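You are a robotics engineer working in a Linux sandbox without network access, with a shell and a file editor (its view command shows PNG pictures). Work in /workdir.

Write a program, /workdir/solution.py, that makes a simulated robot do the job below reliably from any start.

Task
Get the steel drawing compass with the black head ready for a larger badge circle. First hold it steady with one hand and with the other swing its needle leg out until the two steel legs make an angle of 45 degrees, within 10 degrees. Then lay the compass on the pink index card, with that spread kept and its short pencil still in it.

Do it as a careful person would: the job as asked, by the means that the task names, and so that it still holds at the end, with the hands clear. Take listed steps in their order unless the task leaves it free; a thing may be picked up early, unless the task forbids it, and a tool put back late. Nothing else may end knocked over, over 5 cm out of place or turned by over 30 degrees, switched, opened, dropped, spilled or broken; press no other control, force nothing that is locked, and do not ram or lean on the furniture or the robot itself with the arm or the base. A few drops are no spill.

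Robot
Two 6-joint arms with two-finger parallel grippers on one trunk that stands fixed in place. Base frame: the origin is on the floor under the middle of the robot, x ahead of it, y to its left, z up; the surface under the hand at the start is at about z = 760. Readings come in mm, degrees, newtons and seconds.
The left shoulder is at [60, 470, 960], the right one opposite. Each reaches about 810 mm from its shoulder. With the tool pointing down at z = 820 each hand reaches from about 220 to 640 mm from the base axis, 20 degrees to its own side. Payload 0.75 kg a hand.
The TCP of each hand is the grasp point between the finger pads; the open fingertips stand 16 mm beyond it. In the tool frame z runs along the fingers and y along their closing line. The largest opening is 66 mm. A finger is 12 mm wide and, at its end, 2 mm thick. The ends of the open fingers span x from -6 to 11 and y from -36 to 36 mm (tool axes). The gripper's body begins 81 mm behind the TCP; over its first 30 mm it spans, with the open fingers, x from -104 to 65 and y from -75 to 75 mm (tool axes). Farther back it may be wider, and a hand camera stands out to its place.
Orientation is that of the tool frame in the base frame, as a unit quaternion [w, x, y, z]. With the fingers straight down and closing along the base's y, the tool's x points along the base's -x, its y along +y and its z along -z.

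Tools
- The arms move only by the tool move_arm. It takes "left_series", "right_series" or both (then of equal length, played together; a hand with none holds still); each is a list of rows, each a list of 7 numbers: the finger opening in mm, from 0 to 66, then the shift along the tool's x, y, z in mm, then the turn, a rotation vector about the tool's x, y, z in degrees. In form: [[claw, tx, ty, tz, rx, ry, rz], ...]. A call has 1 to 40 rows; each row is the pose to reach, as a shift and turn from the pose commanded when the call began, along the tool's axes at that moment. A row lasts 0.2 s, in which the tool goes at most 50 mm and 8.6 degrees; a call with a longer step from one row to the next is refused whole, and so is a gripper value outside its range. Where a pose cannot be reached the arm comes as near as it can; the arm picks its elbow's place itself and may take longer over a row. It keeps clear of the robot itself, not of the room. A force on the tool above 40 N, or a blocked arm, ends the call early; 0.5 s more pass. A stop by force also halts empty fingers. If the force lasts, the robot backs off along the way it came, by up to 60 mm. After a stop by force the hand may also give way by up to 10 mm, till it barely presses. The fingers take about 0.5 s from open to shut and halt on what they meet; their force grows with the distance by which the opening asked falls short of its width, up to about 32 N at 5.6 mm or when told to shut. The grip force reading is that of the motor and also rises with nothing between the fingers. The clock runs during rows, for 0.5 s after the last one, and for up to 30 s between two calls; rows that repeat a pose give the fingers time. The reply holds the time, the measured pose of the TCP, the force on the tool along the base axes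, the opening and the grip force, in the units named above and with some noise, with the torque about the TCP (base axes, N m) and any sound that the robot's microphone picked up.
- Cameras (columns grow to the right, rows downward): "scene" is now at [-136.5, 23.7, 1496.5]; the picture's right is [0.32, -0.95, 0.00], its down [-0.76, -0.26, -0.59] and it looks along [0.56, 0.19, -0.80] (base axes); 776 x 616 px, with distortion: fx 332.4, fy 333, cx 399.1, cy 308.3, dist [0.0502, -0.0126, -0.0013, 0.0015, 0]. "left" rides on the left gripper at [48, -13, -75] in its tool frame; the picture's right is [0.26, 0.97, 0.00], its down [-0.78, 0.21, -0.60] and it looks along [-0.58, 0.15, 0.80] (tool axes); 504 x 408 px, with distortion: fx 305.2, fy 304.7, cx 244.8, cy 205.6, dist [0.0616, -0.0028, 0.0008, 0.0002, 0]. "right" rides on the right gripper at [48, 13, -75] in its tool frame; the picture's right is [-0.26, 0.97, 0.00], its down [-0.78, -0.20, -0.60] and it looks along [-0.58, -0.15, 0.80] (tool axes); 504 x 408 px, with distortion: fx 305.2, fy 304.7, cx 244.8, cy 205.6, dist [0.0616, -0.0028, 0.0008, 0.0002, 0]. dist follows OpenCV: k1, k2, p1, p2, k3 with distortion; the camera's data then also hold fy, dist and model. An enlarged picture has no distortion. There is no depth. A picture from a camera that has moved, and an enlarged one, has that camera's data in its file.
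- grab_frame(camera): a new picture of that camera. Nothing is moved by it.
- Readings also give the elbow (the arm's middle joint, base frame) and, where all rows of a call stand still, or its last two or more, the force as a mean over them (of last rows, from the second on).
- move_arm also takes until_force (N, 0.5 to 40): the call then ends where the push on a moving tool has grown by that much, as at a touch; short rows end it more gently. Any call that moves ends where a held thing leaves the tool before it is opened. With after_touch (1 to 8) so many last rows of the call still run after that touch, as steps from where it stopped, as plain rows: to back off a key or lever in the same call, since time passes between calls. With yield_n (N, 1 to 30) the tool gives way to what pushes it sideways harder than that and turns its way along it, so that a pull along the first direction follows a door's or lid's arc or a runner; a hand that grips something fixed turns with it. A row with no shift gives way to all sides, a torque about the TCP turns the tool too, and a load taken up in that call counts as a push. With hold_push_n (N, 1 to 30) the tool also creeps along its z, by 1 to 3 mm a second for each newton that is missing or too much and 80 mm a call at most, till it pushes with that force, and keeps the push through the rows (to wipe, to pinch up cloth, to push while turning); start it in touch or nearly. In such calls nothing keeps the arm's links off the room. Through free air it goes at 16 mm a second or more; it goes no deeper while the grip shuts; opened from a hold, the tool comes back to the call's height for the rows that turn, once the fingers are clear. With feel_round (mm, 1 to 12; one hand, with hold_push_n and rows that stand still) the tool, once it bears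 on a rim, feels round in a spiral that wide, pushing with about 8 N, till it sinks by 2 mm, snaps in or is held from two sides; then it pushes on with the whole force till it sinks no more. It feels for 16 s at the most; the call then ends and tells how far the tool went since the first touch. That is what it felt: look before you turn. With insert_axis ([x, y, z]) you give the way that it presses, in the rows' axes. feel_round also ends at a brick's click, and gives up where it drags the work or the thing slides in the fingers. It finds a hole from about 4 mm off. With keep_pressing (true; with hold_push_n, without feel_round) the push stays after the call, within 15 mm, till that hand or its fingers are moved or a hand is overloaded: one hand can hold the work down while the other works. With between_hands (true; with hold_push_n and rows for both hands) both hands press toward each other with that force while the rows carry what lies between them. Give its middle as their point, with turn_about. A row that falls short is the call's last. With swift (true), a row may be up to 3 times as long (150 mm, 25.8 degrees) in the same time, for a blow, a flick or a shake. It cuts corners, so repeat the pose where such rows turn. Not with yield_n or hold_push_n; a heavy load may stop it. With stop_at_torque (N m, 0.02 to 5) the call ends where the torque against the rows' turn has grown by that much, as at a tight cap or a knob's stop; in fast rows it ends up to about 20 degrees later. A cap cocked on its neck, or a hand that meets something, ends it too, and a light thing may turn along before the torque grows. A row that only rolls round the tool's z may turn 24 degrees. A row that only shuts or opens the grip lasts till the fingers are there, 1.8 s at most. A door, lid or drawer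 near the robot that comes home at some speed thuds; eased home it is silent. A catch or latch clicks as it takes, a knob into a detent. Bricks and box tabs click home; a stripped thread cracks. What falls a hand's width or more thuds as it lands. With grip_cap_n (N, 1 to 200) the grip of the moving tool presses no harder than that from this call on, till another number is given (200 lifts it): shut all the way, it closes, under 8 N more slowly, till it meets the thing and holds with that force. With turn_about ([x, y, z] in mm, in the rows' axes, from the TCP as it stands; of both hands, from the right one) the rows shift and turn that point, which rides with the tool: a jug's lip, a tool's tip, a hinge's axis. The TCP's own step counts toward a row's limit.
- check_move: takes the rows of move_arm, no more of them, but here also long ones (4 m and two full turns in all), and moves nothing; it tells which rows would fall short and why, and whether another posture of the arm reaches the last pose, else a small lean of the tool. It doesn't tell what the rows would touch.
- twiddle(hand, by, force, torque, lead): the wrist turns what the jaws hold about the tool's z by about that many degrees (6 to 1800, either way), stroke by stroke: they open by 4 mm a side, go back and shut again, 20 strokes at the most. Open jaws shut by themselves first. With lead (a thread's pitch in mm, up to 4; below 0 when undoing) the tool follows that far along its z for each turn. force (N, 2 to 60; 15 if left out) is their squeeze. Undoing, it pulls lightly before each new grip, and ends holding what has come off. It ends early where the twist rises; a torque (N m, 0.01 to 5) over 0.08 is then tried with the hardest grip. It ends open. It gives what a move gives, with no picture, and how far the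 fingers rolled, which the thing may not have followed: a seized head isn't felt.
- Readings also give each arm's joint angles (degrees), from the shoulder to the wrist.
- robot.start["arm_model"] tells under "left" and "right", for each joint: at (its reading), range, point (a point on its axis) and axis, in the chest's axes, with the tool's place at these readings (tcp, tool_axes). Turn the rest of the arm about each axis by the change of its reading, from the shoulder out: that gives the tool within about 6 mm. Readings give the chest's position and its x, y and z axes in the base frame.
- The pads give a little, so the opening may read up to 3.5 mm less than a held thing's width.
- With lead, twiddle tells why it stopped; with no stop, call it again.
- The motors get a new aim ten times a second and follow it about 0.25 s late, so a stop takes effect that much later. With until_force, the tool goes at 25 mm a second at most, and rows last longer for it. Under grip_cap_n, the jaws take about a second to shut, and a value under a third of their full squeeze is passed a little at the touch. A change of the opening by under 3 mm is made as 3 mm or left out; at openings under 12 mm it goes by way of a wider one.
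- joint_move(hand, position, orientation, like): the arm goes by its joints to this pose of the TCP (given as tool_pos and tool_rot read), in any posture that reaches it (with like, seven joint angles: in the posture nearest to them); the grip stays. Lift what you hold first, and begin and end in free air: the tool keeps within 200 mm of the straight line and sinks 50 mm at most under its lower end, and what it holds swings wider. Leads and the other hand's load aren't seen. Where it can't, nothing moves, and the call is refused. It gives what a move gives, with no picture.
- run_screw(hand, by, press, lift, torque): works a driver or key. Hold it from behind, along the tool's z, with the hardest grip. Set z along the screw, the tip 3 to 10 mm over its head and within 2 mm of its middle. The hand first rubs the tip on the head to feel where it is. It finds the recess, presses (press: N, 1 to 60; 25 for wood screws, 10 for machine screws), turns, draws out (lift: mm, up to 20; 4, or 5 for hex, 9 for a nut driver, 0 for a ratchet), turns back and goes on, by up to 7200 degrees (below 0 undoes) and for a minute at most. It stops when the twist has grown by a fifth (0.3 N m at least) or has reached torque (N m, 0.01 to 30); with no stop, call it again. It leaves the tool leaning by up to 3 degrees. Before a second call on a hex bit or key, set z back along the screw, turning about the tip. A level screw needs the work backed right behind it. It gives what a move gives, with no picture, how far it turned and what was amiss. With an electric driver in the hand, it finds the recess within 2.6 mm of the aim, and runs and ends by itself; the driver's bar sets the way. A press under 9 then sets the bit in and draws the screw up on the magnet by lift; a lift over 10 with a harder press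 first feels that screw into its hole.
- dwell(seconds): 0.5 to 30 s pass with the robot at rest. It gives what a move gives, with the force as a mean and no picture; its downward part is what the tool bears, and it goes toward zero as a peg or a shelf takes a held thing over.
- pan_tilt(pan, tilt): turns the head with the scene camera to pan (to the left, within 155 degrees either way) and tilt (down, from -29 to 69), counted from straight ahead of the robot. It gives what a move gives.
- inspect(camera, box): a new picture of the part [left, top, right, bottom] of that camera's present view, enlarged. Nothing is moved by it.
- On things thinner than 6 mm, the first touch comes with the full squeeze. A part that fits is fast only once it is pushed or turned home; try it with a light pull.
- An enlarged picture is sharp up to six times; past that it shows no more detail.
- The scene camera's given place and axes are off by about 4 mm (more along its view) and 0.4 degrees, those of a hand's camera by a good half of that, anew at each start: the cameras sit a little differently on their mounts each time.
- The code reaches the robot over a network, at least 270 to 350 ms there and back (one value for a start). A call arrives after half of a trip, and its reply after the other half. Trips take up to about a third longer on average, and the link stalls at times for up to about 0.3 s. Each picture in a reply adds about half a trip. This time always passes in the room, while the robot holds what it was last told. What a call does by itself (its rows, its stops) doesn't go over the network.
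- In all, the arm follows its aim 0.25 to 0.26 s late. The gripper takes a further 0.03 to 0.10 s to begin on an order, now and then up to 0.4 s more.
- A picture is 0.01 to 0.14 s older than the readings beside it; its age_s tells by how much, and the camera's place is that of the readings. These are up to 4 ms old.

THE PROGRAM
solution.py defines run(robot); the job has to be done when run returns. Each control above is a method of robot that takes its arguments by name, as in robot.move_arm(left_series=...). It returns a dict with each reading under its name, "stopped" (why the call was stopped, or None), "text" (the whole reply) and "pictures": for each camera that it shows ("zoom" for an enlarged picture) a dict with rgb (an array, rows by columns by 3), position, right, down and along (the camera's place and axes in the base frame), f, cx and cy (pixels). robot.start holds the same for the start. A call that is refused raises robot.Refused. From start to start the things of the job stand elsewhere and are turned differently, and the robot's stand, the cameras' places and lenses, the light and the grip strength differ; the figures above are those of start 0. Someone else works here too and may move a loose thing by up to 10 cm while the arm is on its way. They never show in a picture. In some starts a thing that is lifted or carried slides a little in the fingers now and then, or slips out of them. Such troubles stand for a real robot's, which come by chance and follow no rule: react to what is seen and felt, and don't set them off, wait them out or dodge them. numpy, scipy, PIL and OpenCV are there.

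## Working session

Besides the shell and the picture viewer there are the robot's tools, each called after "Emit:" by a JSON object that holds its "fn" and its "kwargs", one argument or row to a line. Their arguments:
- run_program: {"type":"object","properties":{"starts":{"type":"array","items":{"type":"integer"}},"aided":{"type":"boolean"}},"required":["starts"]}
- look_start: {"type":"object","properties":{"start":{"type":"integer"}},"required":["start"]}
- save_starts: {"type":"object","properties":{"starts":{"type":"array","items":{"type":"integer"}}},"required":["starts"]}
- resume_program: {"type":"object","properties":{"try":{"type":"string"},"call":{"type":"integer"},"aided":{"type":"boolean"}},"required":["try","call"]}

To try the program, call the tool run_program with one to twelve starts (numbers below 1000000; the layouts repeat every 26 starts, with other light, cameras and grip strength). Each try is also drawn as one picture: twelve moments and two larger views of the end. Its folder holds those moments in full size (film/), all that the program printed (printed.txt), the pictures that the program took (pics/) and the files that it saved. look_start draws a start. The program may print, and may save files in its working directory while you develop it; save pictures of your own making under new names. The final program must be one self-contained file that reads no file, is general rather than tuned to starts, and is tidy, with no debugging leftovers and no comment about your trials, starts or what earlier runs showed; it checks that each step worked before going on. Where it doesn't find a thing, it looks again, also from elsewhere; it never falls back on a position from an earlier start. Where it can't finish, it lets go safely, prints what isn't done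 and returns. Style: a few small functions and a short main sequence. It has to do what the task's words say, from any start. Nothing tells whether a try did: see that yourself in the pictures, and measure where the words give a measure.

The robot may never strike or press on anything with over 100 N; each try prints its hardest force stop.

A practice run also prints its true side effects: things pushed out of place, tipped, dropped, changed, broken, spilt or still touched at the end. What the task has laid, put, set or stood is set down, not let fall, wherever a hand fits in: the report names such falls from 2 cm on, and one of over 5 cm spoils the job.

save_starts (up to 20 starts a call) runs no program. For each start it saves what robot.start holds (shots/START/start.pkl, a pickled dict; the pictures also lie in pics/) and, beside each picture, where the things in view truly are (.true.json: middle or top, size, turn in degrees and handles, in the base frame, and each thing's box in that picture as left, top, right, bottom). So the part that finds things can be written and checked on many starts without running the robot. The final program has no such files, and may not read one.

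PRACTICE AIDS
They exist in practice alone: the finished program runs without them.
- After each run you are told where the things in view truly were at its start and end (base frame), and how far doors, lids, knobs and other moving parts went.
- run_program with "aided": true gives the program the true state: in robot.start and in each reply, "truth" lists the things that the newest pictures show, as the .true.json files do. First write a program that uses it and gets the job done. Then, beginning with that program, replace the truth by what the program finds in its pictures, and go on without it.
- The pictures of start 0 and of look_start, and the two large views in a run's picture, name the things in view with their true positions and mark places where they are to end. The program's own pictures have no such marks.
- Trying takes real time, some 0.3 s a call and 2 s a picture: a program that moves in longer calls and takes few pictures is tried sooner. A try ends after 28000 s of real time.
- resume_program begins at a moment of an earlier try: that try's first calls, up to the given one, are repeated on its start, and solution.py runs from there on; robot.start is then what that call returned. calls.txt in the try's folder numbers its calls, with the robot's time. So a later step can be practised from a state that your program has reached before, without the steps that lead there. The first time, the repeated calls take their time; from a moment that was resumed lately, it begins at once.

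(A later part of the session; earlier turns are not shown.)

```bash
cd /workdir && ls && cat main.py
```

```text
dbg.py
fing.py
fing2.py
fing3.py
lib0.py
main.py
mont.py
pics
runs
shots
solution.py
start0
t1.py
t2.py
t3.py
t4.py
tab.py
util.py
view.py
vis.py
"""Spread the steel drawing compass with two hands, then lay it on the pink index card.

One hand holds the compass by its head a little above the desk. The other lowers a finger between
the legs and swings the needle leg out by closing its gripper. Units: mm and degrees, base frame.
"""
from collections import namedtuple
from itertools import product

import cv2
import numpy as np
from numpy.linalg import norm
from scipy.ndimage import gaussian_filter1d
from scipy.spatial.transform import Rotation

UP = np.array([0.0, 0.0, 1.0])
DESK_Z = 760.0
TARGET_SPREAD = 45.0
HOVER, CARRY = 80.0, 30.0
HOLD_LEAN = 30.0
HEAD_OPENING = 30.0
CARD_HALF = np.array([63.5, 38.0])

# The compass lies in its own x-y plane: hinge at the origin, legs along x, needle leg towards y.
# A part is a tapered bar from (x, y, half width) to (x, y, half width), round unless it has a
# half height. Its side tells which leg it swings with.
Part = namedtuple("Part", "side start end half_height capped", defaults=(0.0, False))
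DRAWN_SPREAD = 23.6
PARTS = {
    "needle leg": Part(1, (10, 3.9, 2), (66, 13.6, 2)),
    "needle": Part(1, (66, 13.6, 2), (76, 15.3, 0.6)),
    "pencil leg": Part(-1, (10, -3.9, 2), (55, -12.8, 2)),
    "pencil": Part(-1, (15, -23.2, 3.7), (64, -21.1, 3.7), capped=True),
    "nut": Part(-1, (67, -27, 5.5), (67.2, -30.5, 5.5)),
    "head": Part(0, (-3.5, 0, 7.7), (9, 0, 7.7), 4.0),
    "shoulder": Part(0, (-9.5, 0, 3.2), (-3.5, 0, 7.7), 4.0),
    "stem": Part(0, (-26, 0, 2), (-12, 0, 2), capped=True),
}
EXTREMES = [(0, -27, 0), (0, -3, 8), (1, 81, 16), (-1, 86, -20), (-1, 67, -32), (-1, 14, -27)]
MIDDLE = np.array([28.0, -7.0, 0.0])
PIVOT_HEIGHT = 5.0

# The robot: link lengths, two edges of a shut finger and the gripper's corners (tool frame).
UPPER_ARM, FOREARM, HAND = 306.0, 300.0, 200.0
FINGER_EDGES = np.array([[[-2.7, 0.5, 16], [-13.4, 3.4, -14]], [[6.7, 3, 16], [12.9, 15.8, -14]]])
GRIPPER_CORNERS = np.array([(-104, -20, -92), (-104, 20, -92), *product((-22, 5), (-48, 48), (-20,))])
PLATFORM_X, PLATFORM_Z = 200.0, 835.0


class Setback(Exception):
    """A step did not work; the hands are cleared and the desk is looked at again."""


# ---------------------------------------------------------------- geometry

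def turn(degrees):
    return cv2.Rodrigues(np.radians(np.asarray(degrees, float)))[0]


def turn_of(axes):
    return Rotation.from_matrix(axes).as_rotvec(degrees=True)


def unit(vectors):
    return vectors / norm(vectors, axis=-1, keepdims=True)


def wrap(angle):
    return (angle + 180) % 360 - 180


def bearing(vector):
    return np.degrees(np.arctan2(vector[1], vector[0]))


def swung(side, x, y, spread):
    """A point of the drawn compass at another spread."""
    return turn(UP * side * (spread - DRAWN_SPREAD) / 2) @ [x, y, 0]


class Pose(namedtuple("Pose", "position yaw lean")):
    """A hand that points down, its camera side towards yaw, leaning back from there by lean."""

    @property
    def axes(self):
        return turn(UP * self.yaw) @ turn([0, -self.lean, 0]) * [1, -1, -1]

    def raised(self, height):
        return self._replace(position=self.position + height * UP)


class Compass(namedtuple("Compass", "pivot axes spread")):
    @property
    def heading(self):
        return bearing(self.axes[:, 0])

    @property
    def middle(self):
        return self.pivot + self.axes @ MIDDLE

    @property
    def needle_side(self):
        return np.sign(self.axes[2, 2])

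    def placed(self, pivot, heading):
        """The same compass lying level at another place."""
        return Compass(np.asarray(pivot, float), turn(UP * heading) * [1, self.needle_side, self.needle_side],
                       self.spread)

    def is_spread(self, within):
        return abs(self.spread - TARGET_SPREAD) <= within

    def span_on(self, card):
        """Least and greatest coordinates of the compass along the card's sides."""
        points = np.array([self.pivot + self.axes @ swung(*point, self.spread) for point in EXTREMES])
        points = ((points - card.centre) @ turn(UP * card.yaw))[:, :2]
        return points.min(axis=0), points.max(axis=0)

    def overhang(self, card):
        return (np.abs(self.span_on(card)) - CARD_HALF).max()


class Grasp(namedtuple("Grasp", "twist lean seat")):
    """The hand's yaw from the compass's heading, its lean, and the hinge's place in the tool frame."""

    def pose_for(self, compass, skew=0):
        pose = Pose(None, compass.heading + self.twist + skew, self.lean)
        return pose._replace(position=compass.pivot - pose.axes @ self.seat)

    def pickups(self, compass):
        """Poses that take the compass: square on, or askew where the wrist needs that."""
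        return (self.pose_for(compass, skew) for skew in (0, 7, -7, 14, -14))


Card = namedtuple("Card", "centre yaw")
Desk = namedtuple("Desk", "compass card free_spots")


# ---------------------------------------------------------------- pictures

def project(picture, points):
    offset = points - picture["position"]
    depth = np.maximum(offset @ picture["along"], 1.0)
    x, y = offset @ picture["right"] / depth, offset @ picture["down"] / depth
    k1, k2, p1, p2, k3 = picture.get("dist", np.zeros(5))
    r = np.minimum(x * x + y * y, 3.0)
    bulge = 1 + r * (k1 + r * (k2 + r * k3))
    u = x * bulge + 2 * p1 * x * y + p2 * (r + 2 * x * x)
    v = y * bulge + 2 * p2 * x * y + p1 * (r + 2 * y * y)
    return np.stack([picture["cx"] + picture["f"] * u, picture["cy"] + picture.get("fy", picture["f"]) * v], -1)


def sample(picture, image, points):
    pixels = project(picture, points).astype(np.float32)
    return cv2.remap(image, pixels, None, cv2.INTER_LINEAR, borderValue=np.nan)


def top_view(picture, image, centre, half, scale):
    """The image on a level grid round centre, and that grid."""
    x, y = (np.arange(-(h // scale), h // scale + 1) * scale for h in half)
    grid = centre + np.stack(np.broadcast_arrays(x, y[:, None], 0.0), -1)
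    return np.nan_to_num(sample(picture, image, grid)), grid


def channels(picture):
    return cv2.split(cv2.GaussianBlur(picture["rgb"].astype(np.float32), (0, 0), 0.7))


def warmth(picture):
    """High on wood and card, low on steel, black plastic and the fingers; and the red channel."""
    red, green, blue = channels(picture)
    return red - np.minimum(green, blue), red


def pink_or_wood(picture):
    """1 where the picture is pink, -1 where it shows wood, 0 elsewhere."""
    red, green, blue = channels(picture)
    reddish = (red - green > 0.14 * red) & (red - green > 12)
    bluish = blue - green > -0.08 * (red - green)
    return np.float32(reddish & bluish & (green > 0.48 * red) & (blue < red)) - (reddish & ~bluish)


def best_matches(view, grid, stencils, count=1, penalty=0.0):
    """Yield the grid point, stencil index and score of the best matches that lie apart."""
    best, which = np.full(view.shape, -np.inf), np.zeros(view.shape, int)
    for index, stencil in enumerate(stencils):
        score = cv2.filter2D(view, -1, stencil, borderType=cv2.BORDER_CONSTANT) - penalty
        which[score > best] = index
        best = np.maximum(best, score)
    for _ in range(count):
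        cell = np.unravel_index(best.argmax(), best.shape)
        yield grid[cell], which[cell], best[cell]
        best[norm(grid - grid[cell], axis=-1) < 50] = -np.inf


def silhouette(polygons, scale):
    size = int(90 / scale)
    mask = np.zeros((2 * size + 1, 2 * size + 1), np.uint8)
    for corners in polygons:
        cv2.fillConvexPoly(mask, np.int32((corners[:, :2] / scale + size) * 16), 255, cv2.LINE_AA, 4)
    return mask.astype(np.float32) / 255


def find_edges(picture, image, points, normals, reach):
    """Along each normal: the offset of the image's sharpest rise, its height, and whether it is in view."""
    offsets = np.arange(-reach - 1.0, reach + 1.01, 0.2)
    profiles = sample(picture, image, points[:, None] + offsets[:, None] * normals[:, None])
    in_view = np.isfinite(profiles[:, np.abs(offsets) < 0.9]).all(axis=1)
    rises = gaussian_filter1d(np.nan_to_num(profiles[:, 6:] - profiles[:, :-6]), 1.0, axis=1)
    offsets = offsets[3:-3]
    best = np.argmax(rises * np.exp(-0.35 * (offsets / reach) ** 2), axis=1)
    peak = np.maximum(rises, 1e-6) ** 2 * (np.abs(offsets - offsets[best, None]) < 0.7)
    return peak @ offsets / peak.sum(axis=1), rises[np.arange(len(best)), best], in_view


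def robust_step(slopes, offsets, weights, drift, sigmas, scale):
    """A least-squares step that discounts outliers and keeps the drift from the first guess small."""
    step = np.zeros(len(sigmas))
    for _ in range(4):
        weighted = slopes.T * weights / (1 + ((offsets - slopes @ step) / scale) ** 2) / 0.6 ** 2
        step = np.linalg.solve(weighted @ slopes + np.diag(sigmas ** -2), weighted @ offsets - drift / sigmas ** 2)
    return step


def camera_shift(picture, position, axes, opening):
    """How far a hand camera sits from its given place, told by the fingers' outline; None if unclear."""
    warm, red = warmth(picture)
    background = np.maximum(warm / np.percentile(warm, 75) - 0.15, red / np.percentile(red, 75) - 0.65)
    background = np.clip(background / 0.35, 0, 1).astype(np.float32)
    points, normals = [], []
    for side in (1, -1):
        edges = position + (FINGER_EDGES + [0, opening / 2, 0]) * [1, side, 1] @ axes.T
        for tip, root in edges:
            normal = unit(np.cross(root - tip, tip - picture["position"]))
            points += list(np.linspace(tip, root, 15)[1:])
            normals += [normal * np.sign(normal @ (tip + root - 2 * edges.mean(axis=(0, 1))))] * 14
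    points, normals, shift = np.array(points), np.array(normals), np.zeros(3)
    for reach in (7, 5, 3, 2, 1, 1):
        offsets, rises, in_view = find_edges(picture, background, points + shift, normals, reach)
        weights = np.clip(2 * rises, 0, 1) ** 2 * in_view
        shift += robust_step(normals, offsets, weights, shift, np.full(3, 3.0), reach / 3)
    return -axes.T @ shift if np.mean((weights > 0.25) & (np.abs(offsets) < 0.5)) > 0.7 else None


# ---------------------------------------------------------------- the compass and the card in pictures

def bars(compass):
    """Yield each part's name, shape, two ends and the direction across it."""
    for name, part in PARTS.items():
        start, end = (compass.pivot + compass.axes @ swung(part.side, x, y, compass.spread)
                      for x, y, _ in (part.start, part.end))
        yield name, part, start, end, np.cross(compass.axes[:, 2], unit(end - start))


def outline(compass, eye):
    """Points on the compass's outline as seen from eye, their outward normals and their parts' names."""
    up, points, normals, names = compass.axes[:, 2], [], [], []
    for name, part, start, end, across in bars(compass):
        share = np.linspace(0.1, 0.9, 3 + int(norm(end - start) / 3))[:, None]
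        core, flare = start + share * (end - start), part.end[2] - part.start[2]
        width = part.start[2] + share * flare
        boxy = part.half_height > 0
        edges = [(core + boxy * width * out, end - start + flare * out, out, width * (not boxy), part.half_height)
                 for out in (across, -across)]
        if part.capped:
            rim = start + np.linspace(-0.4, 0.4, 4)[:, None] * part.start[2] * across
            edges.append((rim, across, start - end, 0, 0.9 * part.start[2]))
        for line, tangent, outward, radius, height in edges:
            normal = unit(np.cross(tangent, line - eye))
            normal *= np.sign(normal @ outward)[:, None]
            points += list(line + radius * normal + height * np.sign(normal @ up)[:, None] * up)
            normals += list(normal)
            names += [name] * len(line)
    return np.array(points), np.array(normals), np.array(names)


def compass_stencil(compass, scale):
    shape = silhouette([np.array([start + part.start[2] * across, end + part.end[2] * across,
                                  end - part.end[2] * across, start - part.start[2] * across]) - compass.middle
                        for _, part, start, end, across in bars(compass)], scale)
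    shape = cv2.GaussianBlur(shape / shape.sum(), (0, 0), 0.8 / scale)
    return shape - cv2.GaussianBlur(shape, (0, 0), 6 / scale)


def match_compass(picture, shapes, centre, half, scale, count=1):
    """The likeliest places of any of the shapes, as thin colourless things, with their middle near centre."""
    warm, red = warmth(picture)
    tint, grid = top_view(picture, np.maximum(warm, 0) / (red + 15), centre, np.add(half, 70), scale)
    disc = cv2.getStructuringElement(cv2.MORPH_ELLIPSE, (int(12 / scale) * 2 + 1,) * 2)
    ground = cv2.morphologyEx(tint, cv2.MORPH_CLOSE, disc)
    too_far = (np.abs(grid - centre)[..., :2] > half).any(axis=-1)
    stencils = (compass_stencil(shape, scale) for shape in shapes)
    matches = best_matches((ground - tint) / np.maximum(ground, 0.15), grid, stencils, count, too_far)
    return [shapes[index]._replace(pivot=point - shapes[index].axes @ MIDDLE) for point, index, _ in matches]


def fit_compass(picture, guess, height_doubt):
    """Pull the guess onto the picture's edges. Also gives the share of each part's outline that fits."""
    warm, _ = warmth(picture)
    sigmas, compass = np.array([20, 20, height_doubt, 3, 3, 20, 20.0]), guess
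    for reach in (3, 3, 2.4, 2, 1.4, 1.4, 1, 1, 1, 1):
        points, normals, names = outline(compass, picture["position"])
        offsets, rises, in_view = find_edges(picture, warm, points, normals, reach)
        if in_view.sum() < 30:
            return guess, dict.fromkeys(PARTS, 0.0)
        ground = np.percentile(np.nan_to_num(sample(picture, warm, (points + 3 * normals)[None, in_view])), 70)
        weights = np.clip(rises / (0.35 * max(ground, 12)), 0, 1) ** 2 * in_view
        levers = np.radians(np.cross(points - compass.pivot, normals))
        swings = levers @ compass.axes[:, 2] * [PARTS[name].side / 2 for name in names]
        drift = np.r_[compass.pivot - guess.pivot, turn_of(compass.axes @ guess.axes.T), compass.spread - guess.spread]
        step = robust_step(np.column_stack([normals, levers, swings]), offsets, weights, drift, sigmas, reach / 2.5)
        compass = Compass(compass.pivot + step[:3], turn(step[3:6]) @ compass.axes, compass.spread + step[6])
    fits = (weights > 0.25) & (np.abs(offsets) < 0.7)
    return compass, {name: fits[names == name].sum() / max(in_view[names == name].sum(), 4) for name in PARTS}


def find_compass(picture, guess, within, spread_within=0, height_doubt=5):
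    """The compass, with its pencil, near the guess; None if the picture does not show it there."""
    shapes = [Compass(guess.pivot, turn(UP * yaw) @ guess.axes, guess.spread + change)
              for yaw in range(-12, 13, 4) for change in range(-spread_within, spread_within + 1, 4)]
< truncated lines 341-463 >
...out of reach'}")

    def jump(self, position, axes):
        """Go by the joints, which also makes the commanded pose known exactly."""
        orientation = np.roll(Rotation.from_matrix(axes).as_quat(), 1)
        self.read(self.robot.joint_move(hand=self.name, position=position.tolist(),
                                        orientation=orientation.tolist(), like=list(self.angles)))
        self.aim = self.joints_at(position, axes)

    def follow(self, poses):
        """Pass through the poses, aiming each joint beyond its goal by its lag."""
        joints, ways, aims = self.joints, np.zeros(6, int), []
        for pose in poses:
            goal = self.joints_at(pose.position, pose.axes)
            moves = np.abs(goal - joints) > 0.07
            ways = np.where(moves, np.sign(goal - joints), ways).astype(int)
            joints = np.where(moves, goal, joints)
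            aims.append(np.where(ways, joints + self.lag[ways, range(6)], self.aim))
        self.play(aims)
        self.lag[ways, range(6)] = np.clip(self.aim - self.joints, -5, 5)

    def go(self, pose, within):
        if not self.reaches(pose):
            raise Setback(f"the {self.name} hand can't get there")
        for _ in range(5):
            self.follow(self.route(self.pose, pose))
            if norm(self.pose.position - pose.position) < within:
                break

    def travel(self, pose, within=4):
        """Like go, but turns round nearer to the shoulder if the wrist's stop lies in the way."""
        if not self.reaches(pose):
            spot = np.array([400, 240 * self.side, max(pose.position[2], self.pose.position[2])])
            self.go(Pose(spot, bearing(self.shoulder - spot), pose.lean), 20)
        self.go(pose, within)

    def grip(self, opening):
        self.opening = float(opening)
        self.play([self.aim])

    def touch_down(self, pose, doubt):
        """Sink towards the pose in small steps until the desk holds the fingertips back."""
        self.follow(self.route(self.pose, pose.raised(doubt)))
        start, lag = self.pose, self.aim - self.joints_at(self.pose.position, pose.axes)
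        for depth in np.arange(2, 2 * doubt + 16, 2):
            before = self.pose.position[2]
            self.play([self.joints_at(start.position - depth * UP, pose.axes) + lag])
            if self.pose.position[2] > max(before - 1, start.position[2] - depth + 3):
                self.desk_z = self.pose.position[2] - 15.5
                return
        raise Setback("no desk under the fingers")

    def rise(self, height):
        self.follow(self.route(self.pose, self.pose.raised(height)))

    def rest_pose(self, x=380, y=385):
        position = np.array([x, y * self.side, 980.0])
        return Pose(position, bearing(self.shoulder - position), 0.0)

    def park(self, *place):
        pose = self.rest_pose(*place)
        if norm(self.pose.position - pose.position) > 30:
            if self.pose.position[2] < DESK_Z + 120:
                self.rise(DESK_Z + 130 - self.pose.position[2])
            self.opening = 66.0
            self.follow(self.route(self.pose, pose))
            self.jump(pose.position, pose.axes)

    def calibrated(self, picture):
        shift = camera_shift(picture, self.pose.position, self.axes, self.width) if self.width > 60 else None
        if shift is not None:
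            self.camera_shift = shift
        return dict(picture, position=picture["position"] + self.axes @ self.camera_shift)

    def look(self):
        self.read(self.robot.dwell(seconds=0.5))
        return self.calibrated(self.robot.grab_frame(camera=self.name)["pictures"][self.name])

    def sight(self, guess, within, **doubts):
        """The compass as this hand's camera and readings place it."""
        compass = find_compass(self.look(), guess, within, **doubts)
        if compass is None:
            raise Setback(f"the {self.name} hand doesn't see the compass where it should be")
        return compass

    def holds(self):
        return self.opening == 0 and 10 < self.width < 19

    def carried(self):
        return Compass(self.pose.position + self.axes @ self.load.pivot, self.axes @ self.load.axes, self.load.spread)

    def take_on(self, compass):
        seat = (compass.pivot - self.pose.position) @ self.axes
        self.load = Compass(seat, self.axes.T @ compass.axes, compass.spread)
        self.grasp = Grasp(wrap(self.pose.yaw - compass.heading), self.grasp.lean, seat)

    def check_load(self, spread_within=4):
        """Measure how the compass sits in the fingers."""
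        compass = self.sight(self.carried(), 10, spread_within=spread_within, height_doubt=3)
        if not self.holds():
            raise Setback("the compass is not held by its head")
        self.take_on(compass)
        return compass


# ---------------------------------------------------------------- planning

def sweep_pose(compass):
    """The pose and opening from which closing the fingers brings the needle leg to its place."""
    radius, shut_at = 58, TARGET_SPREAD + 14 * np.sign(TARGET_SPREAD - compass.spread)
    pose = Pose(None, compass.heading + 180 + 18 * compass.needle_side, HOLD_LEAN)
    spot = compass.pivot + compass.axes @ turn(UP * shut_at / 2) @ [radius, 0, 0]
    opening = radius * np.radians(abs(shut_at - compass.spread)) + 16
    return pose._replace(position=spot - pose.axes @ [3, 0, 7]), min(opening, 66)


def meeting_pose(holder, grasp, compass):
    """The nearest pose of the holding hand at which the other hand gets at the needle leg, or None."""
    poses = []
    for x, y, heading in product(range(320, 450, 30), range(-150, 151, 25), range(-100, 101, 10)):
        there = compass.placed([x, y, holder.desk_z + PIVOT_HEIGHT + CARRY], heading)
        pose = grasp.pose_for(there)
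        if holder.slack(pose) >= 20 and holder.other.slack(sweep_pose(there)[0]) >= 35:
            poses.append(pose)
    return min(poses, key=holder.effort, default=None)


def card_pose(holder, grasp, compass, card, overhang=2, margin=15):
    """The reachable pose that lays the compass best within the card's edges, or None."""
    options = []
    for heading in np.arange(0, 360, 4) + card.yaw:
        there = compass.placed([*card.centre[:2], holder.desk_z + PIVOT_HEIGHT], heading)
        there = there._replace(pivot=there.pivot - turn(UP * card.yaw) @ [*np.mean(there.span_on(card), axis=0), 0])
        pose = grasp.pose_for(there)
        if there.overhang(card) <= overhang and holder.slack(pose) >= margin:
            options.append((there.overhang(card) + holder.effort(pose) / 100, heading, pose))
    return min(options)[2] if options else None


def ranked_grasps(arms, compass, card):
    """Ways to hold the compass, best first. Rank 2 can finish the job, 1 can swing the leg, 0 can only carry."""
    ways = []
    for lean, arm in product((HOLD_LEAN, 15.0, 0.0), arms):
        grasp = Grasp(0, lean, np.array([3, 0, 12]) - 2.5 * Pose(None, 0, lean).axes[0])
        lays = card_pose(arm, grasp, compass._replace(spread=TARGET_SPREAD), card) is not None
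        if compass.is_spread(6):
            rank = 2 * lays
        else:
            rank = 1 + lays if lean == HOLD_LEAN and meeting_pose(arm, grasp, compass) else 0
        ways.append((rank, arm, grasp))
    return sorted(ways, key=lambda way: -way[0])


def relay_pose(holder, desk, card):
    """A pose that lays the compass on bare desk so that a new grasp can go on from there."""
    compass = holder.carried()
    ways = [(arm, grasp) for rank, arm, grasp in ranked_grasps((holder, holder.other), compass, card) if rank]
    spots = [spot for spot in desk.free_spots if norm((spot - card.centre)[:2]) > 120]
    for (arm, grasp), spot, change in product(ways, spots, sorted(range(-165, 181, 15), key=abs)):
        there = compass.placed([0, 0, 0], compass.heading + change)
        there = there._replace(pivot=[*spot[:2], holder.desk_z + PIVOT_HEIGHT] - there.middle)
        pose = holder.grasp.pose_for(there)
        if holder.slack(pose) >= 20 and arm.slack(grasp.pose_for(there)) >= 40:
            return pose
    return holder.origin


# ---------------------------------------------------------------- the steps of the job

SEARCH_AREA = np.array([500.0, 0.0, DESK_Z]), (380, 900)


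def scene(robot):
    return robot.grab_frame(camera="scene")["pictures"]["scene"]


def spot_compass(robot, picture):
    """Search the scene picture for the compass and confirm it in an enlarged one."""
    shapes = [Compass(np.zeros(3), turn(UP * heading) @ turn([flip, 0, 0]), spread)
              for heading, flip, spread in product(range(0, 360, 10), (0, 180), (24, 45))]
    centre, half = SEARCH_AREA
    for guess in match_compass(picture, shapes, centre + PIVOT_HEIGHT * UP, half, 2.0, count=4):
        size = np.array([130, 104])
        corner = np.clip(project(picture, guess.middle) - size / 2, 0, picture["rgb"].shape[1::-1] - size)
        zoom = robot.inspect(camera="scene", box=np.r_[corner, corner + size].astype(int).tolist())
        compass = find_compass(zoom["pictures"]["zoom"], guess, 10, spread_within=16, height_doubt=1)
        if compass:
            return compass
    return None


def survey(robot, arms):
    """Find the compass and the card, with the hands and the head elsewhere if need be."""
    pan, tilt = robot.start["head pan, tilt"]
    for aside, place in product((0, 30, -30), ((380, 385), (300, 150))):
        for arm in arms:
            arm.park(*place)
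        robot.pan_tilt(pan=pan + aside, tilt=tilt)
        picture = scene(robot)
        card = find_card(picture, *SEARCH_AREA, least=0.6)
        compass = card and spot_compass(robot, picture)
        if compass:
            return Desk(compass, card, free_spots(picture, compass))
    return None


def choose_grasp(arms, desk):
    for _, arm, grasp in ranked_grasps(arms, desk.compass, desk.card):
        for pose in grasp.pickups(desk.compass):
            if arm.slack(pose) >= 12:
                return arm, grasp, pose
    raise Setback("the compass lies out of reach")


def pick_up(arms, desk):
    """Take the compass by its head and lift it. Returns the arm that holds it."""
    arm, grasp, pose = choose_grasp(arms, desk)
    arm.other.park()
    compass = desk.compass
    for height, within, arm.opening in ((HOVER, 40, 66), (CARRY, 12, HEAD_OPENING)):
        arm.travel(pose.raised(height))
        compass = arm.sight(compass, within, height_doubt=within / 3)
        pose = next(filter(arm.reaches, grasp.pickups(compass)), None)
        if pose is None:
            raise Setback("the compass lies too far off")
    arm.go(pose.raised(CARRY - 8), 2)
    arm.touch_down(pose, 8)
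    arm.origin, arm.grasp = arm.pose, grasp
    arm.take_on(compass)
    arm.grip(0)
    arm.check_load()
    arm.go(arm.origin.raised(CARRY), 5)
    return arm


def sweep(holder, swinger, compass):
    """Lower a finger beside the needle leg and close the gripper in steps until the spread is right."""
    pose, opening = sweep_pose(compass)
    for height, within, swinger.opening in ((50, 35, 66), (24, 10, opening)):
        swinger.travel(pose.raised(height))
        compass = swinger.sight(compass, within, height_doubt=within / 3)._replace(spread=holder.load.spread)
        pose, _ = sweep_pose(compass)
    swinger.go(pose.raised(20), 2)
    swinger.go(pose, 3)
    way = np.sign(TARGET_SPREAD - compass.spread)
    while way * (TARGET_SPREAD - holder.load.spread) > 1.5 and swinger.opening > 8:
        swinger.grip(max(swinger.opening - np.clip(abs(TARGET_SPREAD - holder.load.spread), 3.5, 20), 5))
        holder.check_load(spread_within=16)
    swinger.grip(max(opening - 10, swinger.opening))
    swinger.go(pose.raised(35), 8)


def swing_leg(holder):
    """Hold the compass still between the arms and bring its needle leg to the wanted spread."""
    pose = meeting_pose(holder, holder.grasp, holder.carried())
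    if pose is None or holder.grasp.lean != HOLD_LEAN:
        return
    holder.travel(pose)
    for _ in range(3):
        compass = holder.check_load(spread_within=12)
        if compass.is_spread(4):
            break
        sweep(holder, holder.other, compass)
    holder.other.park()


def aim_at_card(robot, holder, card):
    """Carry the compass over the card. Returns the pose that lays it there, or None, and the card."""
    for _ in range(3):
        card = find_card(scene(robot), *SEARCH_AREA, least=0.6) or card
        pose = card_pose(holder, holder.grasp, holder.carried(), card)
        while pose:
            holder.travel(pose.raised(CARRY))
            compass = holder.check_load()
            seen = find_card(holder.look(), np.r_[card.centre[:2], holder.desk_z], (30, 30), least=0.25)
            if seen is None:
                break
            card, pose = seen, card_pose(holder, holder.grasp, compass, seen, overhang=8, margin=3)
            if pose and norm((pose.position - holder.pose.position)[:2]) < 25:
                return pose, card
        else:
            break
    return None, card


def put_down(holder, pose):
    holder.travel(pose.raised(CARRY), 2)
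    holder.touch_down(pose, 14)
    holder.grip(HEAD_OPENING)
    holder.load = None
    holder.rise(CARRY)


def clear_hands(robot, arms):
    """Withdraw an empty hand first, then lay a held compass back where it was taken."""
    for arm in sorted(arms, key=Arm.holds):
        try:
            if arm.holds():
                put_down(arm, arm.origin)
            elif arm.opening < HEAD_OPENING:
                arm.grip(HEAD_OPENING)
            arm.park()
        except (Setback, robot.Refused) as trouble:
            print("While clearing the hands:", trouble)


def what_is_left(desk):
    if desk is None:
        return "the compass with its pencil and the card were not both found"
    if not desk.compass.is_spread(7):
        return f"the legs stand at {desk.compass.spread:.0f} degrees"
    if desk.compass.overhang(desk.card) > 10:
        return "the compass does not lie on the card"
    return None


def run(robot):
    arms = Arm(robot, "left"), Arm(robot, "right")
    arms[0].other, arms[1].other = arms[::-1]
    desk = survey(robot, arms)
    for _ in range(8):
        if desk is None or not what_is_left(desk):
            break
        try:
            holder = pick_up(arms, desk)
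            if not holder.carried().is_spread(6):
                swing_leg(holder)
            pose, card = aim_at_card(robot, holder, desk.card) if holder.load.is_spread(6) else (None, desk.card)
            put_down(holder, pose or relay_pose(holder, desk, card))
        except (Setback, robot.Refused) as trouble:
            print("Setback:", trouble)
        clear_hands(robot, arms)
        desk = survey(robot, arms)
    print("Not done: " + what_is_left(desk) if what_is_left(desk) else
          f"Done: the compass lies on the card, spread to {desk.compass.spread:.0f} degrees.")
```

```bash
cd /workdir && cat dbg.py && cat view.py && cat t3.py && cat mont.py && cat util.py
```

```text
# ================= development logging
import pickle as _pk, time as _t
np.set_printoptions(precision=1,suppress=True,linewidth=220)
_LOG=open('log.txt','w'); _REC=[]; _S=dict(n=0,clock=0,pic=None)
def _log(*a): print(*a,file=_LOG,flush=True)
def _c(c): return None if c is None else f"piv {c.pivot} h {c.heading:.1f} up {np.degrees(c.axes[:2,2])} s {c.spread:.1f}"
def _p(p): return None if p is None else f"{p.position} yaw {wrap(p.yaw):.1f} lean {p.lean:.1f}"
class _Proxy:
    def __init__(s,r): s._r=r; s.start=r.start; s.Refused=r.Refused
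    def __getattr__(s,name):
        def call(**k):
            _S['n']+=1
            try: r=getattr(s._r,name)(**k)
            except Exception as e: _log('   EXC',name,e); raise
            _S['clock']=r.get('clock') or _S['clock']
            for c in r.get('pictures') or {}: _S['pic']=f"{_S['n']:03d}_{c}"
            if name in('move_arm','joint_move'):
                h=k.get('hand') or ('left' if 'left_series' in k else 'right')
                odd=[l for l in r['text'].split('\n') if ':' not in l or 'reach' in l or 'sound' in l or 'heard' in l]
                _log(f"    {_S['n']} {r['clock']} {name[0]}{h[0]}",np.array(r[h+'_tool_pos']),'q',np.delete(np.array(r[h+'_joint angles']),2).round().astype(int),'F',np.array(r[h+'_force']).round().astype(int),'w',r[h+'_gripper_width'],r['stopped'] or '',odd or '')
            for t in r.get('truth') or []:
                if t['name']=='compass needle leg': _S['truth']=t
                if t['name']=='compass needle leg' and name in('grab_frame','inspect'): _log('      TRUTH',t.get('pivot'),t.get('axis'),t.get('now'),t.get('handles'))
            return r
        return call
def _wrap(owner,name,before=None,after=None):
    f=owner[name] if isinstance(owner,dict) else getattr(owner,name)
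    def g(*a,**k):
        if before: _log(before(*a,**k))
        r=f(*a,**k)
        if after: _log(after(r,*a,**k))
        return r
    if isinstance(owner,dict): owner[name]=g
    else: setattr(owner,name,g)
_G=globals()
def _fit(r,pic,guess,*a,**k):
    _REC.append((_S['pic'],{k:v for k,v in pic.items() if k!='rgb'},tuple(guess),tuple(r[0]),r[1],_S.get('truth'))); _pk.dump(_REC,open('rec.pkl','wb'))
    return f"  FIT {_S['pic']} {_c(r[0])} | {' '.join('%.2f'%v for v in r[1].values())} | match d {guess.pivot-r[0].pivot}"
_wrap(_G,'fit_compass',after=_fit)
_wrap(_G,'find_compass',after=lambda r,p,g,*a,**k:f"  FIND {'NONE' if r is None else r.pivot-g.pivot} guess {_c(g)}")
_wrap(_G,'find_card',after=lambda r,*a,**k:f"  CARD {_S['pic']} {r}")
_wrap(_G,'camera_shift',after=lambda r,*a,**k:f"  SHIFT {r}")
for _n in('relay_pose',): _wrap(_G,_n,after=lambda r,*a,_n=_n,**k:f"  {_n} {a[0].name} {_p(r)}")
for _n in('survey','pick_up','swing_leg','sweep','aim_at_card','put_down','clear_hands'): _wrap(_G,_n,before=lambda *a,_n=_n,**k:f"== {_n} call {_S['n']} t {_S['clock']}")
_wrap(Arm,'go',after=lambda r,s,p,*a,**k:f"  go {s.name} {_p(p)} err {s.pose.position-p.position} lag {s.lag[1]} {s.lag[2]}")
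_wrap(Arm,'touch_down',after=lambda r,s,p,*a,**k:f"  TOUCH {s.name} {_p(p)} err {s.pose.position-p.position}")
_wrap(Arm,'take_on',after=lambda r,s,*a,**k:f"  SEAT {s.grasp.seat} twist {s.grasp.twist:.1f} pitch {np.degrees(np.arcsin(s.load.axes[2,0]))-s.grasp.lean:.1f} roll {np.degrees(s.load.axes[1,2]):.1f} s {s.load.spread:.1f}")
Setback.__init__=lambda s,m:(_log('!! SETBACK',m),Exception.__init__(s,m))[1]
_run=run
def run(robot):
    _run(_Proxy(robot)); _log('END',_S['n'],_S['clock'])
"""view.py out cols  run:picname ...   overlay of the recorded fits"""
import sys,pickle,main
from main import *
from PIL import Image
def recs(run):
    out=[]
    for r in pickle.load(open(f'runs/{run}/rec.pkl','rb')):
        pic=dict(r[1]); pic['rgb']=np.array(Image.open(f'runs/{run}/pics/{r[0]}.png').convert('RGB'))
        out.append(dict(name=f'{run}/{r[0]}',pic=pic,guess=Compass(*r[2]),fit=Compass(*r[3]),shares=r[4],truth=r[5] if len(r)>5 else None))
    return out
def draw(pic,c,label,size=(504,408),crop=False):
    pts,_,_=outline(c,pic['position']); uv=project(pic,pts); H,W=pic['rgb'].shape[:2]
    lo,hi=np.zeros(2),np.array([W,H],float)
    if crop:
        lo=np.maximum(uv.min(0)-15,0); hi=np.minimum(uv.max(0)+15,hi)
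        if (hi-lo).min()<10: lo,hi=np.zeros(2),np.array([W,H],float)
    s=min(size[0]/(hi[0]-lo[0]),size[1]/(hi[1]-lo[1]))
    im=cv2.warpAffine(pic['rgb'],np.array([[s,0,-lo[0]*s],[0,s,-lo[1]*s]]),size,flags=cv2.INTER_CUBIC)
    for p in uv: cv2.circle(im,tuple(np.int32(np.clip((p-lo)*s,-99,9999))),1,(0,255,0),-1)
    cv2.putText(im,label,(3,size[1]-6),0,.45,(255,255,0)); return im
def tile(ims,cols,out):
    ims=ims+[np.zeros_like(ims[0])]*(-len(ims)%cols)
    Image.fromarray(np.vstack([np.hstack(ims[i:i+cols]) for i in range(0,len(ims),cols)])).save(out)
if __name__=='__main__':
    ims=[]
    for a in sys.argv[3:]:
        run,names=a.split(':')
        for r in recs(run):
            if names=='all' or any(r['name'].split('/')[1].startswith(n) for n in names.split(',')): ims.append(draw(r['pic'],r['fit'],r['name']))
    tile(ims,int(sys.argv[2]),sys.argv[1])
from main import *
import main,pickle,json,time,sys
np.set_printoptions(precision=0,suppress=True,linewidth=200)
class Rb: pass
def P(p): return None if p is None else (*map(int,p.position[:2]),int(wrap(p.yaw)))
def put(a,pose): a.pose=pose; a.axes=pose.axes; a.joints=a.joints_at(pose.position,pose.axes)
def trav(a,pose):
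    r=''
    if not a.reaches(pose):
        spot = np.array([400, 240 * a.side, max(pose.position[2], a.pose.position[2])]); v=Pose(spot, bearing(a.shoulder - spot), pose.lean)
        r='(via)' if a.reaches(v) else '(VIA FAIL1)'; put(a,v)
        if not a.reaches(pose): r+='(VIA FAIL2)'
    put(a,pose); return r
for s in (map(int,sys.argv[1:]) if sys.argv[1:] else range(26)):
    d=pickle.load(open(f'shots/{s}/start.pkl','rb')); rb=Rb(); rb.start=d
    T={t['name']:t for c in['scene','left','right'] for t in json.load(open(f'shots/{s}/pics/000_{c}.true.json'))['things']}
    arms=Arm(rb,'left'),Arm(rb,'right'); arms[0].other,arms[1].other=arms[::-1]
    t0=time.time(); pic=d['pictures']['scene']
    tc=T['index card']; cc=np.array(tc['centre'],float)
    piv=np.array(T['compass head']['pivot'],float)
    comp=Compass(piv,turn(UP*(27.5 if s%26==6 else -17.5)),23.6)
    line=f"{s} card {cc[:2]} {tc['yaw']%180:.0f}"
    card=Card(cc,tc['yaw'])
    for rnd in range(4):
        desk=Desk(comp,card,free_spots(pic,Compass(piv,turn(UP*(27.5 if s%26==6 else -17.5)),23.6)))
        for a in arms: put(a,a.rest_pose())
        try: a,g,p=choose_grasp(arms,desk)
        except Setback: line+=' NO GRASP'; break
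        line+=f" | {a.name[0]} {wrap(p.yaw-comp.heading):.0f},{g.lean:.0f} sl{a.slack(p):.0f}"+trav(a,p.raised(HOVER))+trav(a,p)
        a.origin=a.pose; a.grasp=g
        a.take_on(comp.placed(comp.pivot,a.pose.yaw)); put(a,a.pose.raised(CARRY))
        if not comp.is_spread(6):
            m=meeting_pose(a,a.grasp,a.carried()); line+=f" meet {P(m)}"
            if m: line+=trav(a,m); line+=trav(a.other,sweep_pose(a.carried())[0].raised(50)); a.load=a.load._replace(spread=45)
        p=card_pose(a,a.grasp,a.carried(),card) if a.load.is_spread(6) else None
        if p:
            line+=trav(a,p.raised(CARRY))+trav(a,p); line+=f" card {P(p)} oh {a.carried().overhang(card):.0f} sl {a.slack(p):.0f}"; break
        p=relay_pose(a,desk,card); line+=f" relay {P(p)}{' ORIGIN' if p is a.origin else ''}"+trav(a,p.raised(CARRY))+trav(a,p); comp=a.carried()
    print(line,round(time.time()-t0,1))
import sys
from PIL import Image, ImageDraw
def mont(files,out,cols=3,scale=1.0):
    ims=[Image.open(f).convert('RGB') for f in files]
    w=int(max(i.width for i in ims)*scale);h=int(max(i.height for i in ims)*scale)
    rows=(len(ims)+cols-1)//cols
    W=Image.new('RGB',(cols*w,rows*h))
    for k,(i,f) in enumerate(zip(ims,files)):
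        i=i.resize((int(i.width*scale),int(i.height*scale)),Image.LANCZOS)
        ImageDraw.Draw(i).text((3,3),'/'.join(f.split('/')[-3::2]),fill=(255,255,0))
        W.paste(i,((k%cols)*w,(k//cols)*h))
    W.save(out)
if __name__=='__main__':
    mont(sys.argv[4:],sys.argv[1],int(sys.argv[2]),float(sys.argv[3]))
import json,numpy as np,cv2
from PIL import Image
def load(f):
    f=f.replace('.png','')
    c=json.load(open(f+'.json'))
    for k in('position','right','down','along','dist'):
        if k in c: c[k]=np.array(c[k],float)
    c['rgb']=np.array(Image.open(f+'.png').convert('RGB'))
    return c
def proj(c,P):
    d=np.asarray(P,float)-c['position']; z=d@c['along']
    x=d@c['right']/z; y=d@c['down']/z
    if 'dist' in c:
        k1,k2,p1,p2,k3=c['dist']; r=x*x+y*y; s=1+r*(k1+r*(k2+r*k3))
        x,y=x*s+2*p1*x*y+p2*(r+2*x*x), y*s+p1*(r+2*y*y)+2*p2*x*y
    return np.stack([c['cx']+c['f']*x,c['cy']+c.get('fy',c['f'])*y],-1)
def rect(c,o,yaw,xr,yr,s):
    a=np.radians(yaw); ex=np.array([np.cos(a),np.sin(a),0]); ey=np.array([-np.sin(a),np.cos(a),0])
    X,Y=np.meshgrid(np.arange(xr[0],xr[1],s),np.arange(yr[1],yr[0],-s))
    uv=proj(c,np.array(o)+X[...,None]*ex+Y[...,None]*ey).astype(np.float32)
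    return cv2.remap(c['rgb'],uv[...,0],uv[...,1],cv2.INTER_CUBIC)
def grid(im,xr,yr,s,step=10):
    im=im.copy()
    for x in range(int(np.ceil(xr[0]/step))*step,xr[1],step):
        u=int(round((x-xr[0])/s)); im[::3,u]=(0,255,255); cv2.putText(im,str(x),(u+2,12),0,.4,(255,255,0))
    for y in range(int(np.ceil(yr[0]/step+.01))*step,yr[1],step):
        v=int(round((yr[1]-y)/s)); im[v,::3]=(0,255,255); cv2.putText(im,str(y),(2,v-2),0,.4,(255,255,0))
    return im
```

```bash
cd /workdir && sed -n 290,425p main.py
```

```text
    too_far = (np.abs(grid - centre)[..., :2] > half).any(axis=-1)
    stencils = (compass_stencil(shape, scale) for shape in shapes)
    matches = best_matches((ground - tint) / np.maximum(ground, 0.15), grid, stencils, count, too_far)
    return [shapes[index]._replace(pivot=point - shapes[index].axes @ MIDDLE) for point, index, _ in matches]


def fit_compass(picture, guess, height_doubt):
    """Pull the guess onto the picture's edges. Also gives the share of each part's outline that fits."""
    warm, _ = warmth(picture)
    sigmas, compass = np.array([20, 20, height_doubt, 3, 3, 20, 20.0]), guess
    for reach in (3, 3, 2.4, 2, 1.4, 1.4, 1, 1, 1, 1):
        points, normals, names = outline(compass, picture["position"])
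        offsets, rises, in_view = find_edges(picture, warm, points, normals, reach)
        if in_view.sum() < 30:
            return guess, dict.fromkeys(PARTS, 0.0)
        ground = np.percentile(np.nan_to_num(sample(picture, warm, (points + 3 * normals)[None, in_view])), 70)
        weights = np.clip(rises / (0.35 * max(ground, 12)), 0, 1) ** 2 * in_view
        levers = np.radians(np.cross(points - compass.pivot, normals))
        swings = levers @ compass.axes[:, 2] * [PARTS[name].side / 2 for name in names]
        drift = np.r_[compass.pivot - guess.pivot, turn_of(compass.axes @ guess.axes.T), compass.spread - guess.spread]
        step = robust_step(np.column_stack([normals, levers, swings]), offsets, weights, drift, sigmas, reach / 2.5)
        compass = Compass(compass.pivot + step[:3], turn(step[3:6]) @ compass.axes, compass.spread + step[6])
    fits = (weights > 0.25) & (np.abs(offsets) < 0.7)
    return compass, {name: fits[names == name].sum() / max(in_view[names == name].sum(), 4) for name in PARTS}


def find_compass(picture, guess, within, spread_within=0, height_doubt=5):
    """The compass, with its pencil, near the guess; None if the picture does not show it there."""
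    shapes = [Compass(guess.pivot, turn(UP * yaw) @ guess.axes, guess.spread + change)
              for yaw in range(-12, 13, 4) for change in range(-spread_within, spread_within + 1, 4)]
    match, = match_compass(picture, shapes, guess.middle, (within, within), 1.0)
    compass, fits = fit_compass(picture, match, height_doubt)
    shares = [fits[name] for name in ("needle leg", "pencil leg", "pencil")]
    return compass if min(shares) > 0.35 and np.mean(shares) > 0.6 else None


def card_stencil(yaw, scale):
    corners = np.array([(1, 1), (1, -1), (-1, -1), (-1, 1)])
    face, rimmed = (silhouette([corners * half @ turn(UP * yaw)[:2, :2].T], scale)
                    for half in (CARD_HALF - scale / 2, CARD_HALF + 10))
    return (2 * face - rimmed) / face.sum()


def find_card(picture, centre, half, least):
    """The card, as a pink oblong with wood round it, if it scores at least that much; else None."""
    colours, yaws = pink_or_wood(picture), np.arange(0, 180, 10)
    for scale in (3.0, 1.0):
        view, grid = top_view(picture, colours, centre, np.add(half, 90), scale)
        remoteness = norm(grid - centre, axis=-1) * 1e-4
        (centre, index, score), = best_matches(view, grid, (card_stencil(yaw, scale) for yaw in yaws), 1, remoteness)
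        card, half, yaws = Card(centre, yaws[index]), (10, 10), yaws[index] + np.arange(-9, 10, 1.5)
    pink = (top_view(picture, colours, centre, (90, 90), 1.0)[0] > 0) * np.maximum(card_stencil(card.yaw, 1.0), 0)
    return card if min(score, pink.sum()) >= least else None


def free_spots(picture, compass):
    """Places with bare desk all round, nearest to the compass first."""
    view, grid = top_view(picture, pink_or_wood(picture), compass.middle, (400, 400), 3.0)
    distance = norm(grid - compass.middle, axis=-1)
    bare = cv2.medianBlur(np.uint8((view < 0) | (view == 0) & (distance < 65)), 3)
    roomy = 3.0 * cv2.distanceTransform(np.pad(bare, 1), cv2.DIST_L2, 5)[1:-1, 1:-1] > 65
    return sorted(grid[::7, ::7][roomy[::7, ::7]], key=lambda spot: norm(spot - compass.middle))


# ---------------------------------------------------------------- an arm

class Arm:
    """Moves one hand to measured poses despite joint friction, and keeps track of what it holds."""

    def __init__(self, robot, name):
        self.robot, self.name = robot, name
        self.side = 1 if name == "left" else -1
        self.shoulder = np.array([60.0, 470.0 * self.side, 960.0])
        self.lag = np.zeros((3, 6))  # how far each joint trails its aim when rising [1] and falling [-1]
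        self.opening, self.camera_shift, self.desk_z = 66.0, np.zeros(3), DESK_Z
        self.load = self.grasp = self.origin = self.other = None
        self.read(robot.start)
        self.aim = self.joints
        self.calibrated(robot.start["pictures"][name])

    def read(self, reply):
        position = np.array(reply[self.name + "_tool_pos"], float)
        self.axes = Rotation.from_quat(np.roll(reply[self.name + "_tool_rot"], -1)).as_matrix()
        self.pose = Pose(position, bearing(self.axes[:, 1]) + 90, np.degrees(np.arcsin(self.axes[2, 0])))
        self.joints = self.joints_at(position, self.axes)
        self.width, self.angles = reply[self.name + "_gripper_width"], reply[self.name + "_joint angles"]

    def joints_at(self, position, axes):
        wrist = position - HAND * axes[:, 2] - self.shoulder
        elbow = np.arccos(np.clip((wrist @ wrist - UPPER_ARM ** 2 - FOREARM ** 2) / (2 * UPPER_ARM * FOREARM), -1, 1))
        rise = np.arctan2(FOREARM * np.sin(elbow), UPPER_ARM + FOREARM * np.cos(elbow))
        waist, shoulder, elbow = bearing(wrist), np.degrees(np.arccos(unit(wrist)[2]) - rise), np.degrees(elbow)
        forearm = turn(UP * waist) @ turn([0, shoulder + elbow, 0])
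        return np.r_[waist, shoulder, elbow, Rotation.from_matrix(forearm.T @ axes).as_euler("ZYZ", degrees=True)]

    def tool_at(self, joints):
        upper_arm = turn(UP * joints[0]) @ turn([0, joints[1], 0])
        forearm = upper_arm @ turn([0, joints[2], 0])
        axes = forearm @ Rotation.from_euler("ZYZ", joints[3:], degrees=True).as_matrix()
        return self.shoulder + (UPPER_ARM * upper_arm + FOREARM * forearm + HAND * axes)[:, 2], axes

    def route(self, start, goal):
        """Poses from start to goal, on an arc round the shoulder."""
        ends = []
        for position, yaw, lean in (start, goal):
            offset = position - self.shoulder
            ends.append([norm(offset[:2]), offset[2], bearing(offset), yaw - bearing(offset), lean])
        change = np.subtract(ends[1], ends[0])
        change[2:] = wrap(change[2:])
        count = int(norm(change / [28, 28, 3, 6, 6])) + 1
        return [Pose(self.shoulder + turn(UP * waist) @ [radius, 0, height], waist + roll, lean)
                for radius, height, waist, roll, lean in np.linspace(ends[0], ends[0] + change, count + 1)[1:]]

    def slack(self, pose):
        """The least room, in mm or degrees, to the arm's reach, its wrist's stops and the robot's platform."""
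        axes = pose.axes
        stretch = UPPER_ARM + FOREARM - 8 - norm(pose.position - HAND * axes[:, 2] - self.shoulder)
        corners = pose.position + GRIPPER_CORNERS @ axes.T
        room = min(stretch, np.maximum(corners[:, 0] - PLATFORM_X, corners[:, 2] - PLATFORM_Z).min())
        if room < 0:
            return room
        *_, twist, bend, roll = self.joints_at(pose.position, axes)
        return min(room, 165 - abs(twist), 4 * (bend - 5), 4 * (123 - bend), 173 - abs(roll))

    def effort(self, goal):
        """The way to the goal and the wrist's roll on it, as one number."""
        roll = self.joints_at(goal.position, goal.axes)[5] - self.joints[5]
        return norm(goal.position - self.pose.position) + 2 * abs(roll)

    def reaches(self, goal):
        """Whether the direct route to the goal is open."""
        route = self.route(self.pose, goal)
        wrist = [self.joints_at(pose.position, pose.axes)[3:] for pose in [self.pose] + route]
        return self.slack(goal) > 0 and np.abs(np.diff(wrist, axis=0)).max() < 90 and min(map(self.slack, route)) > -4

    def play(self, aims):
```

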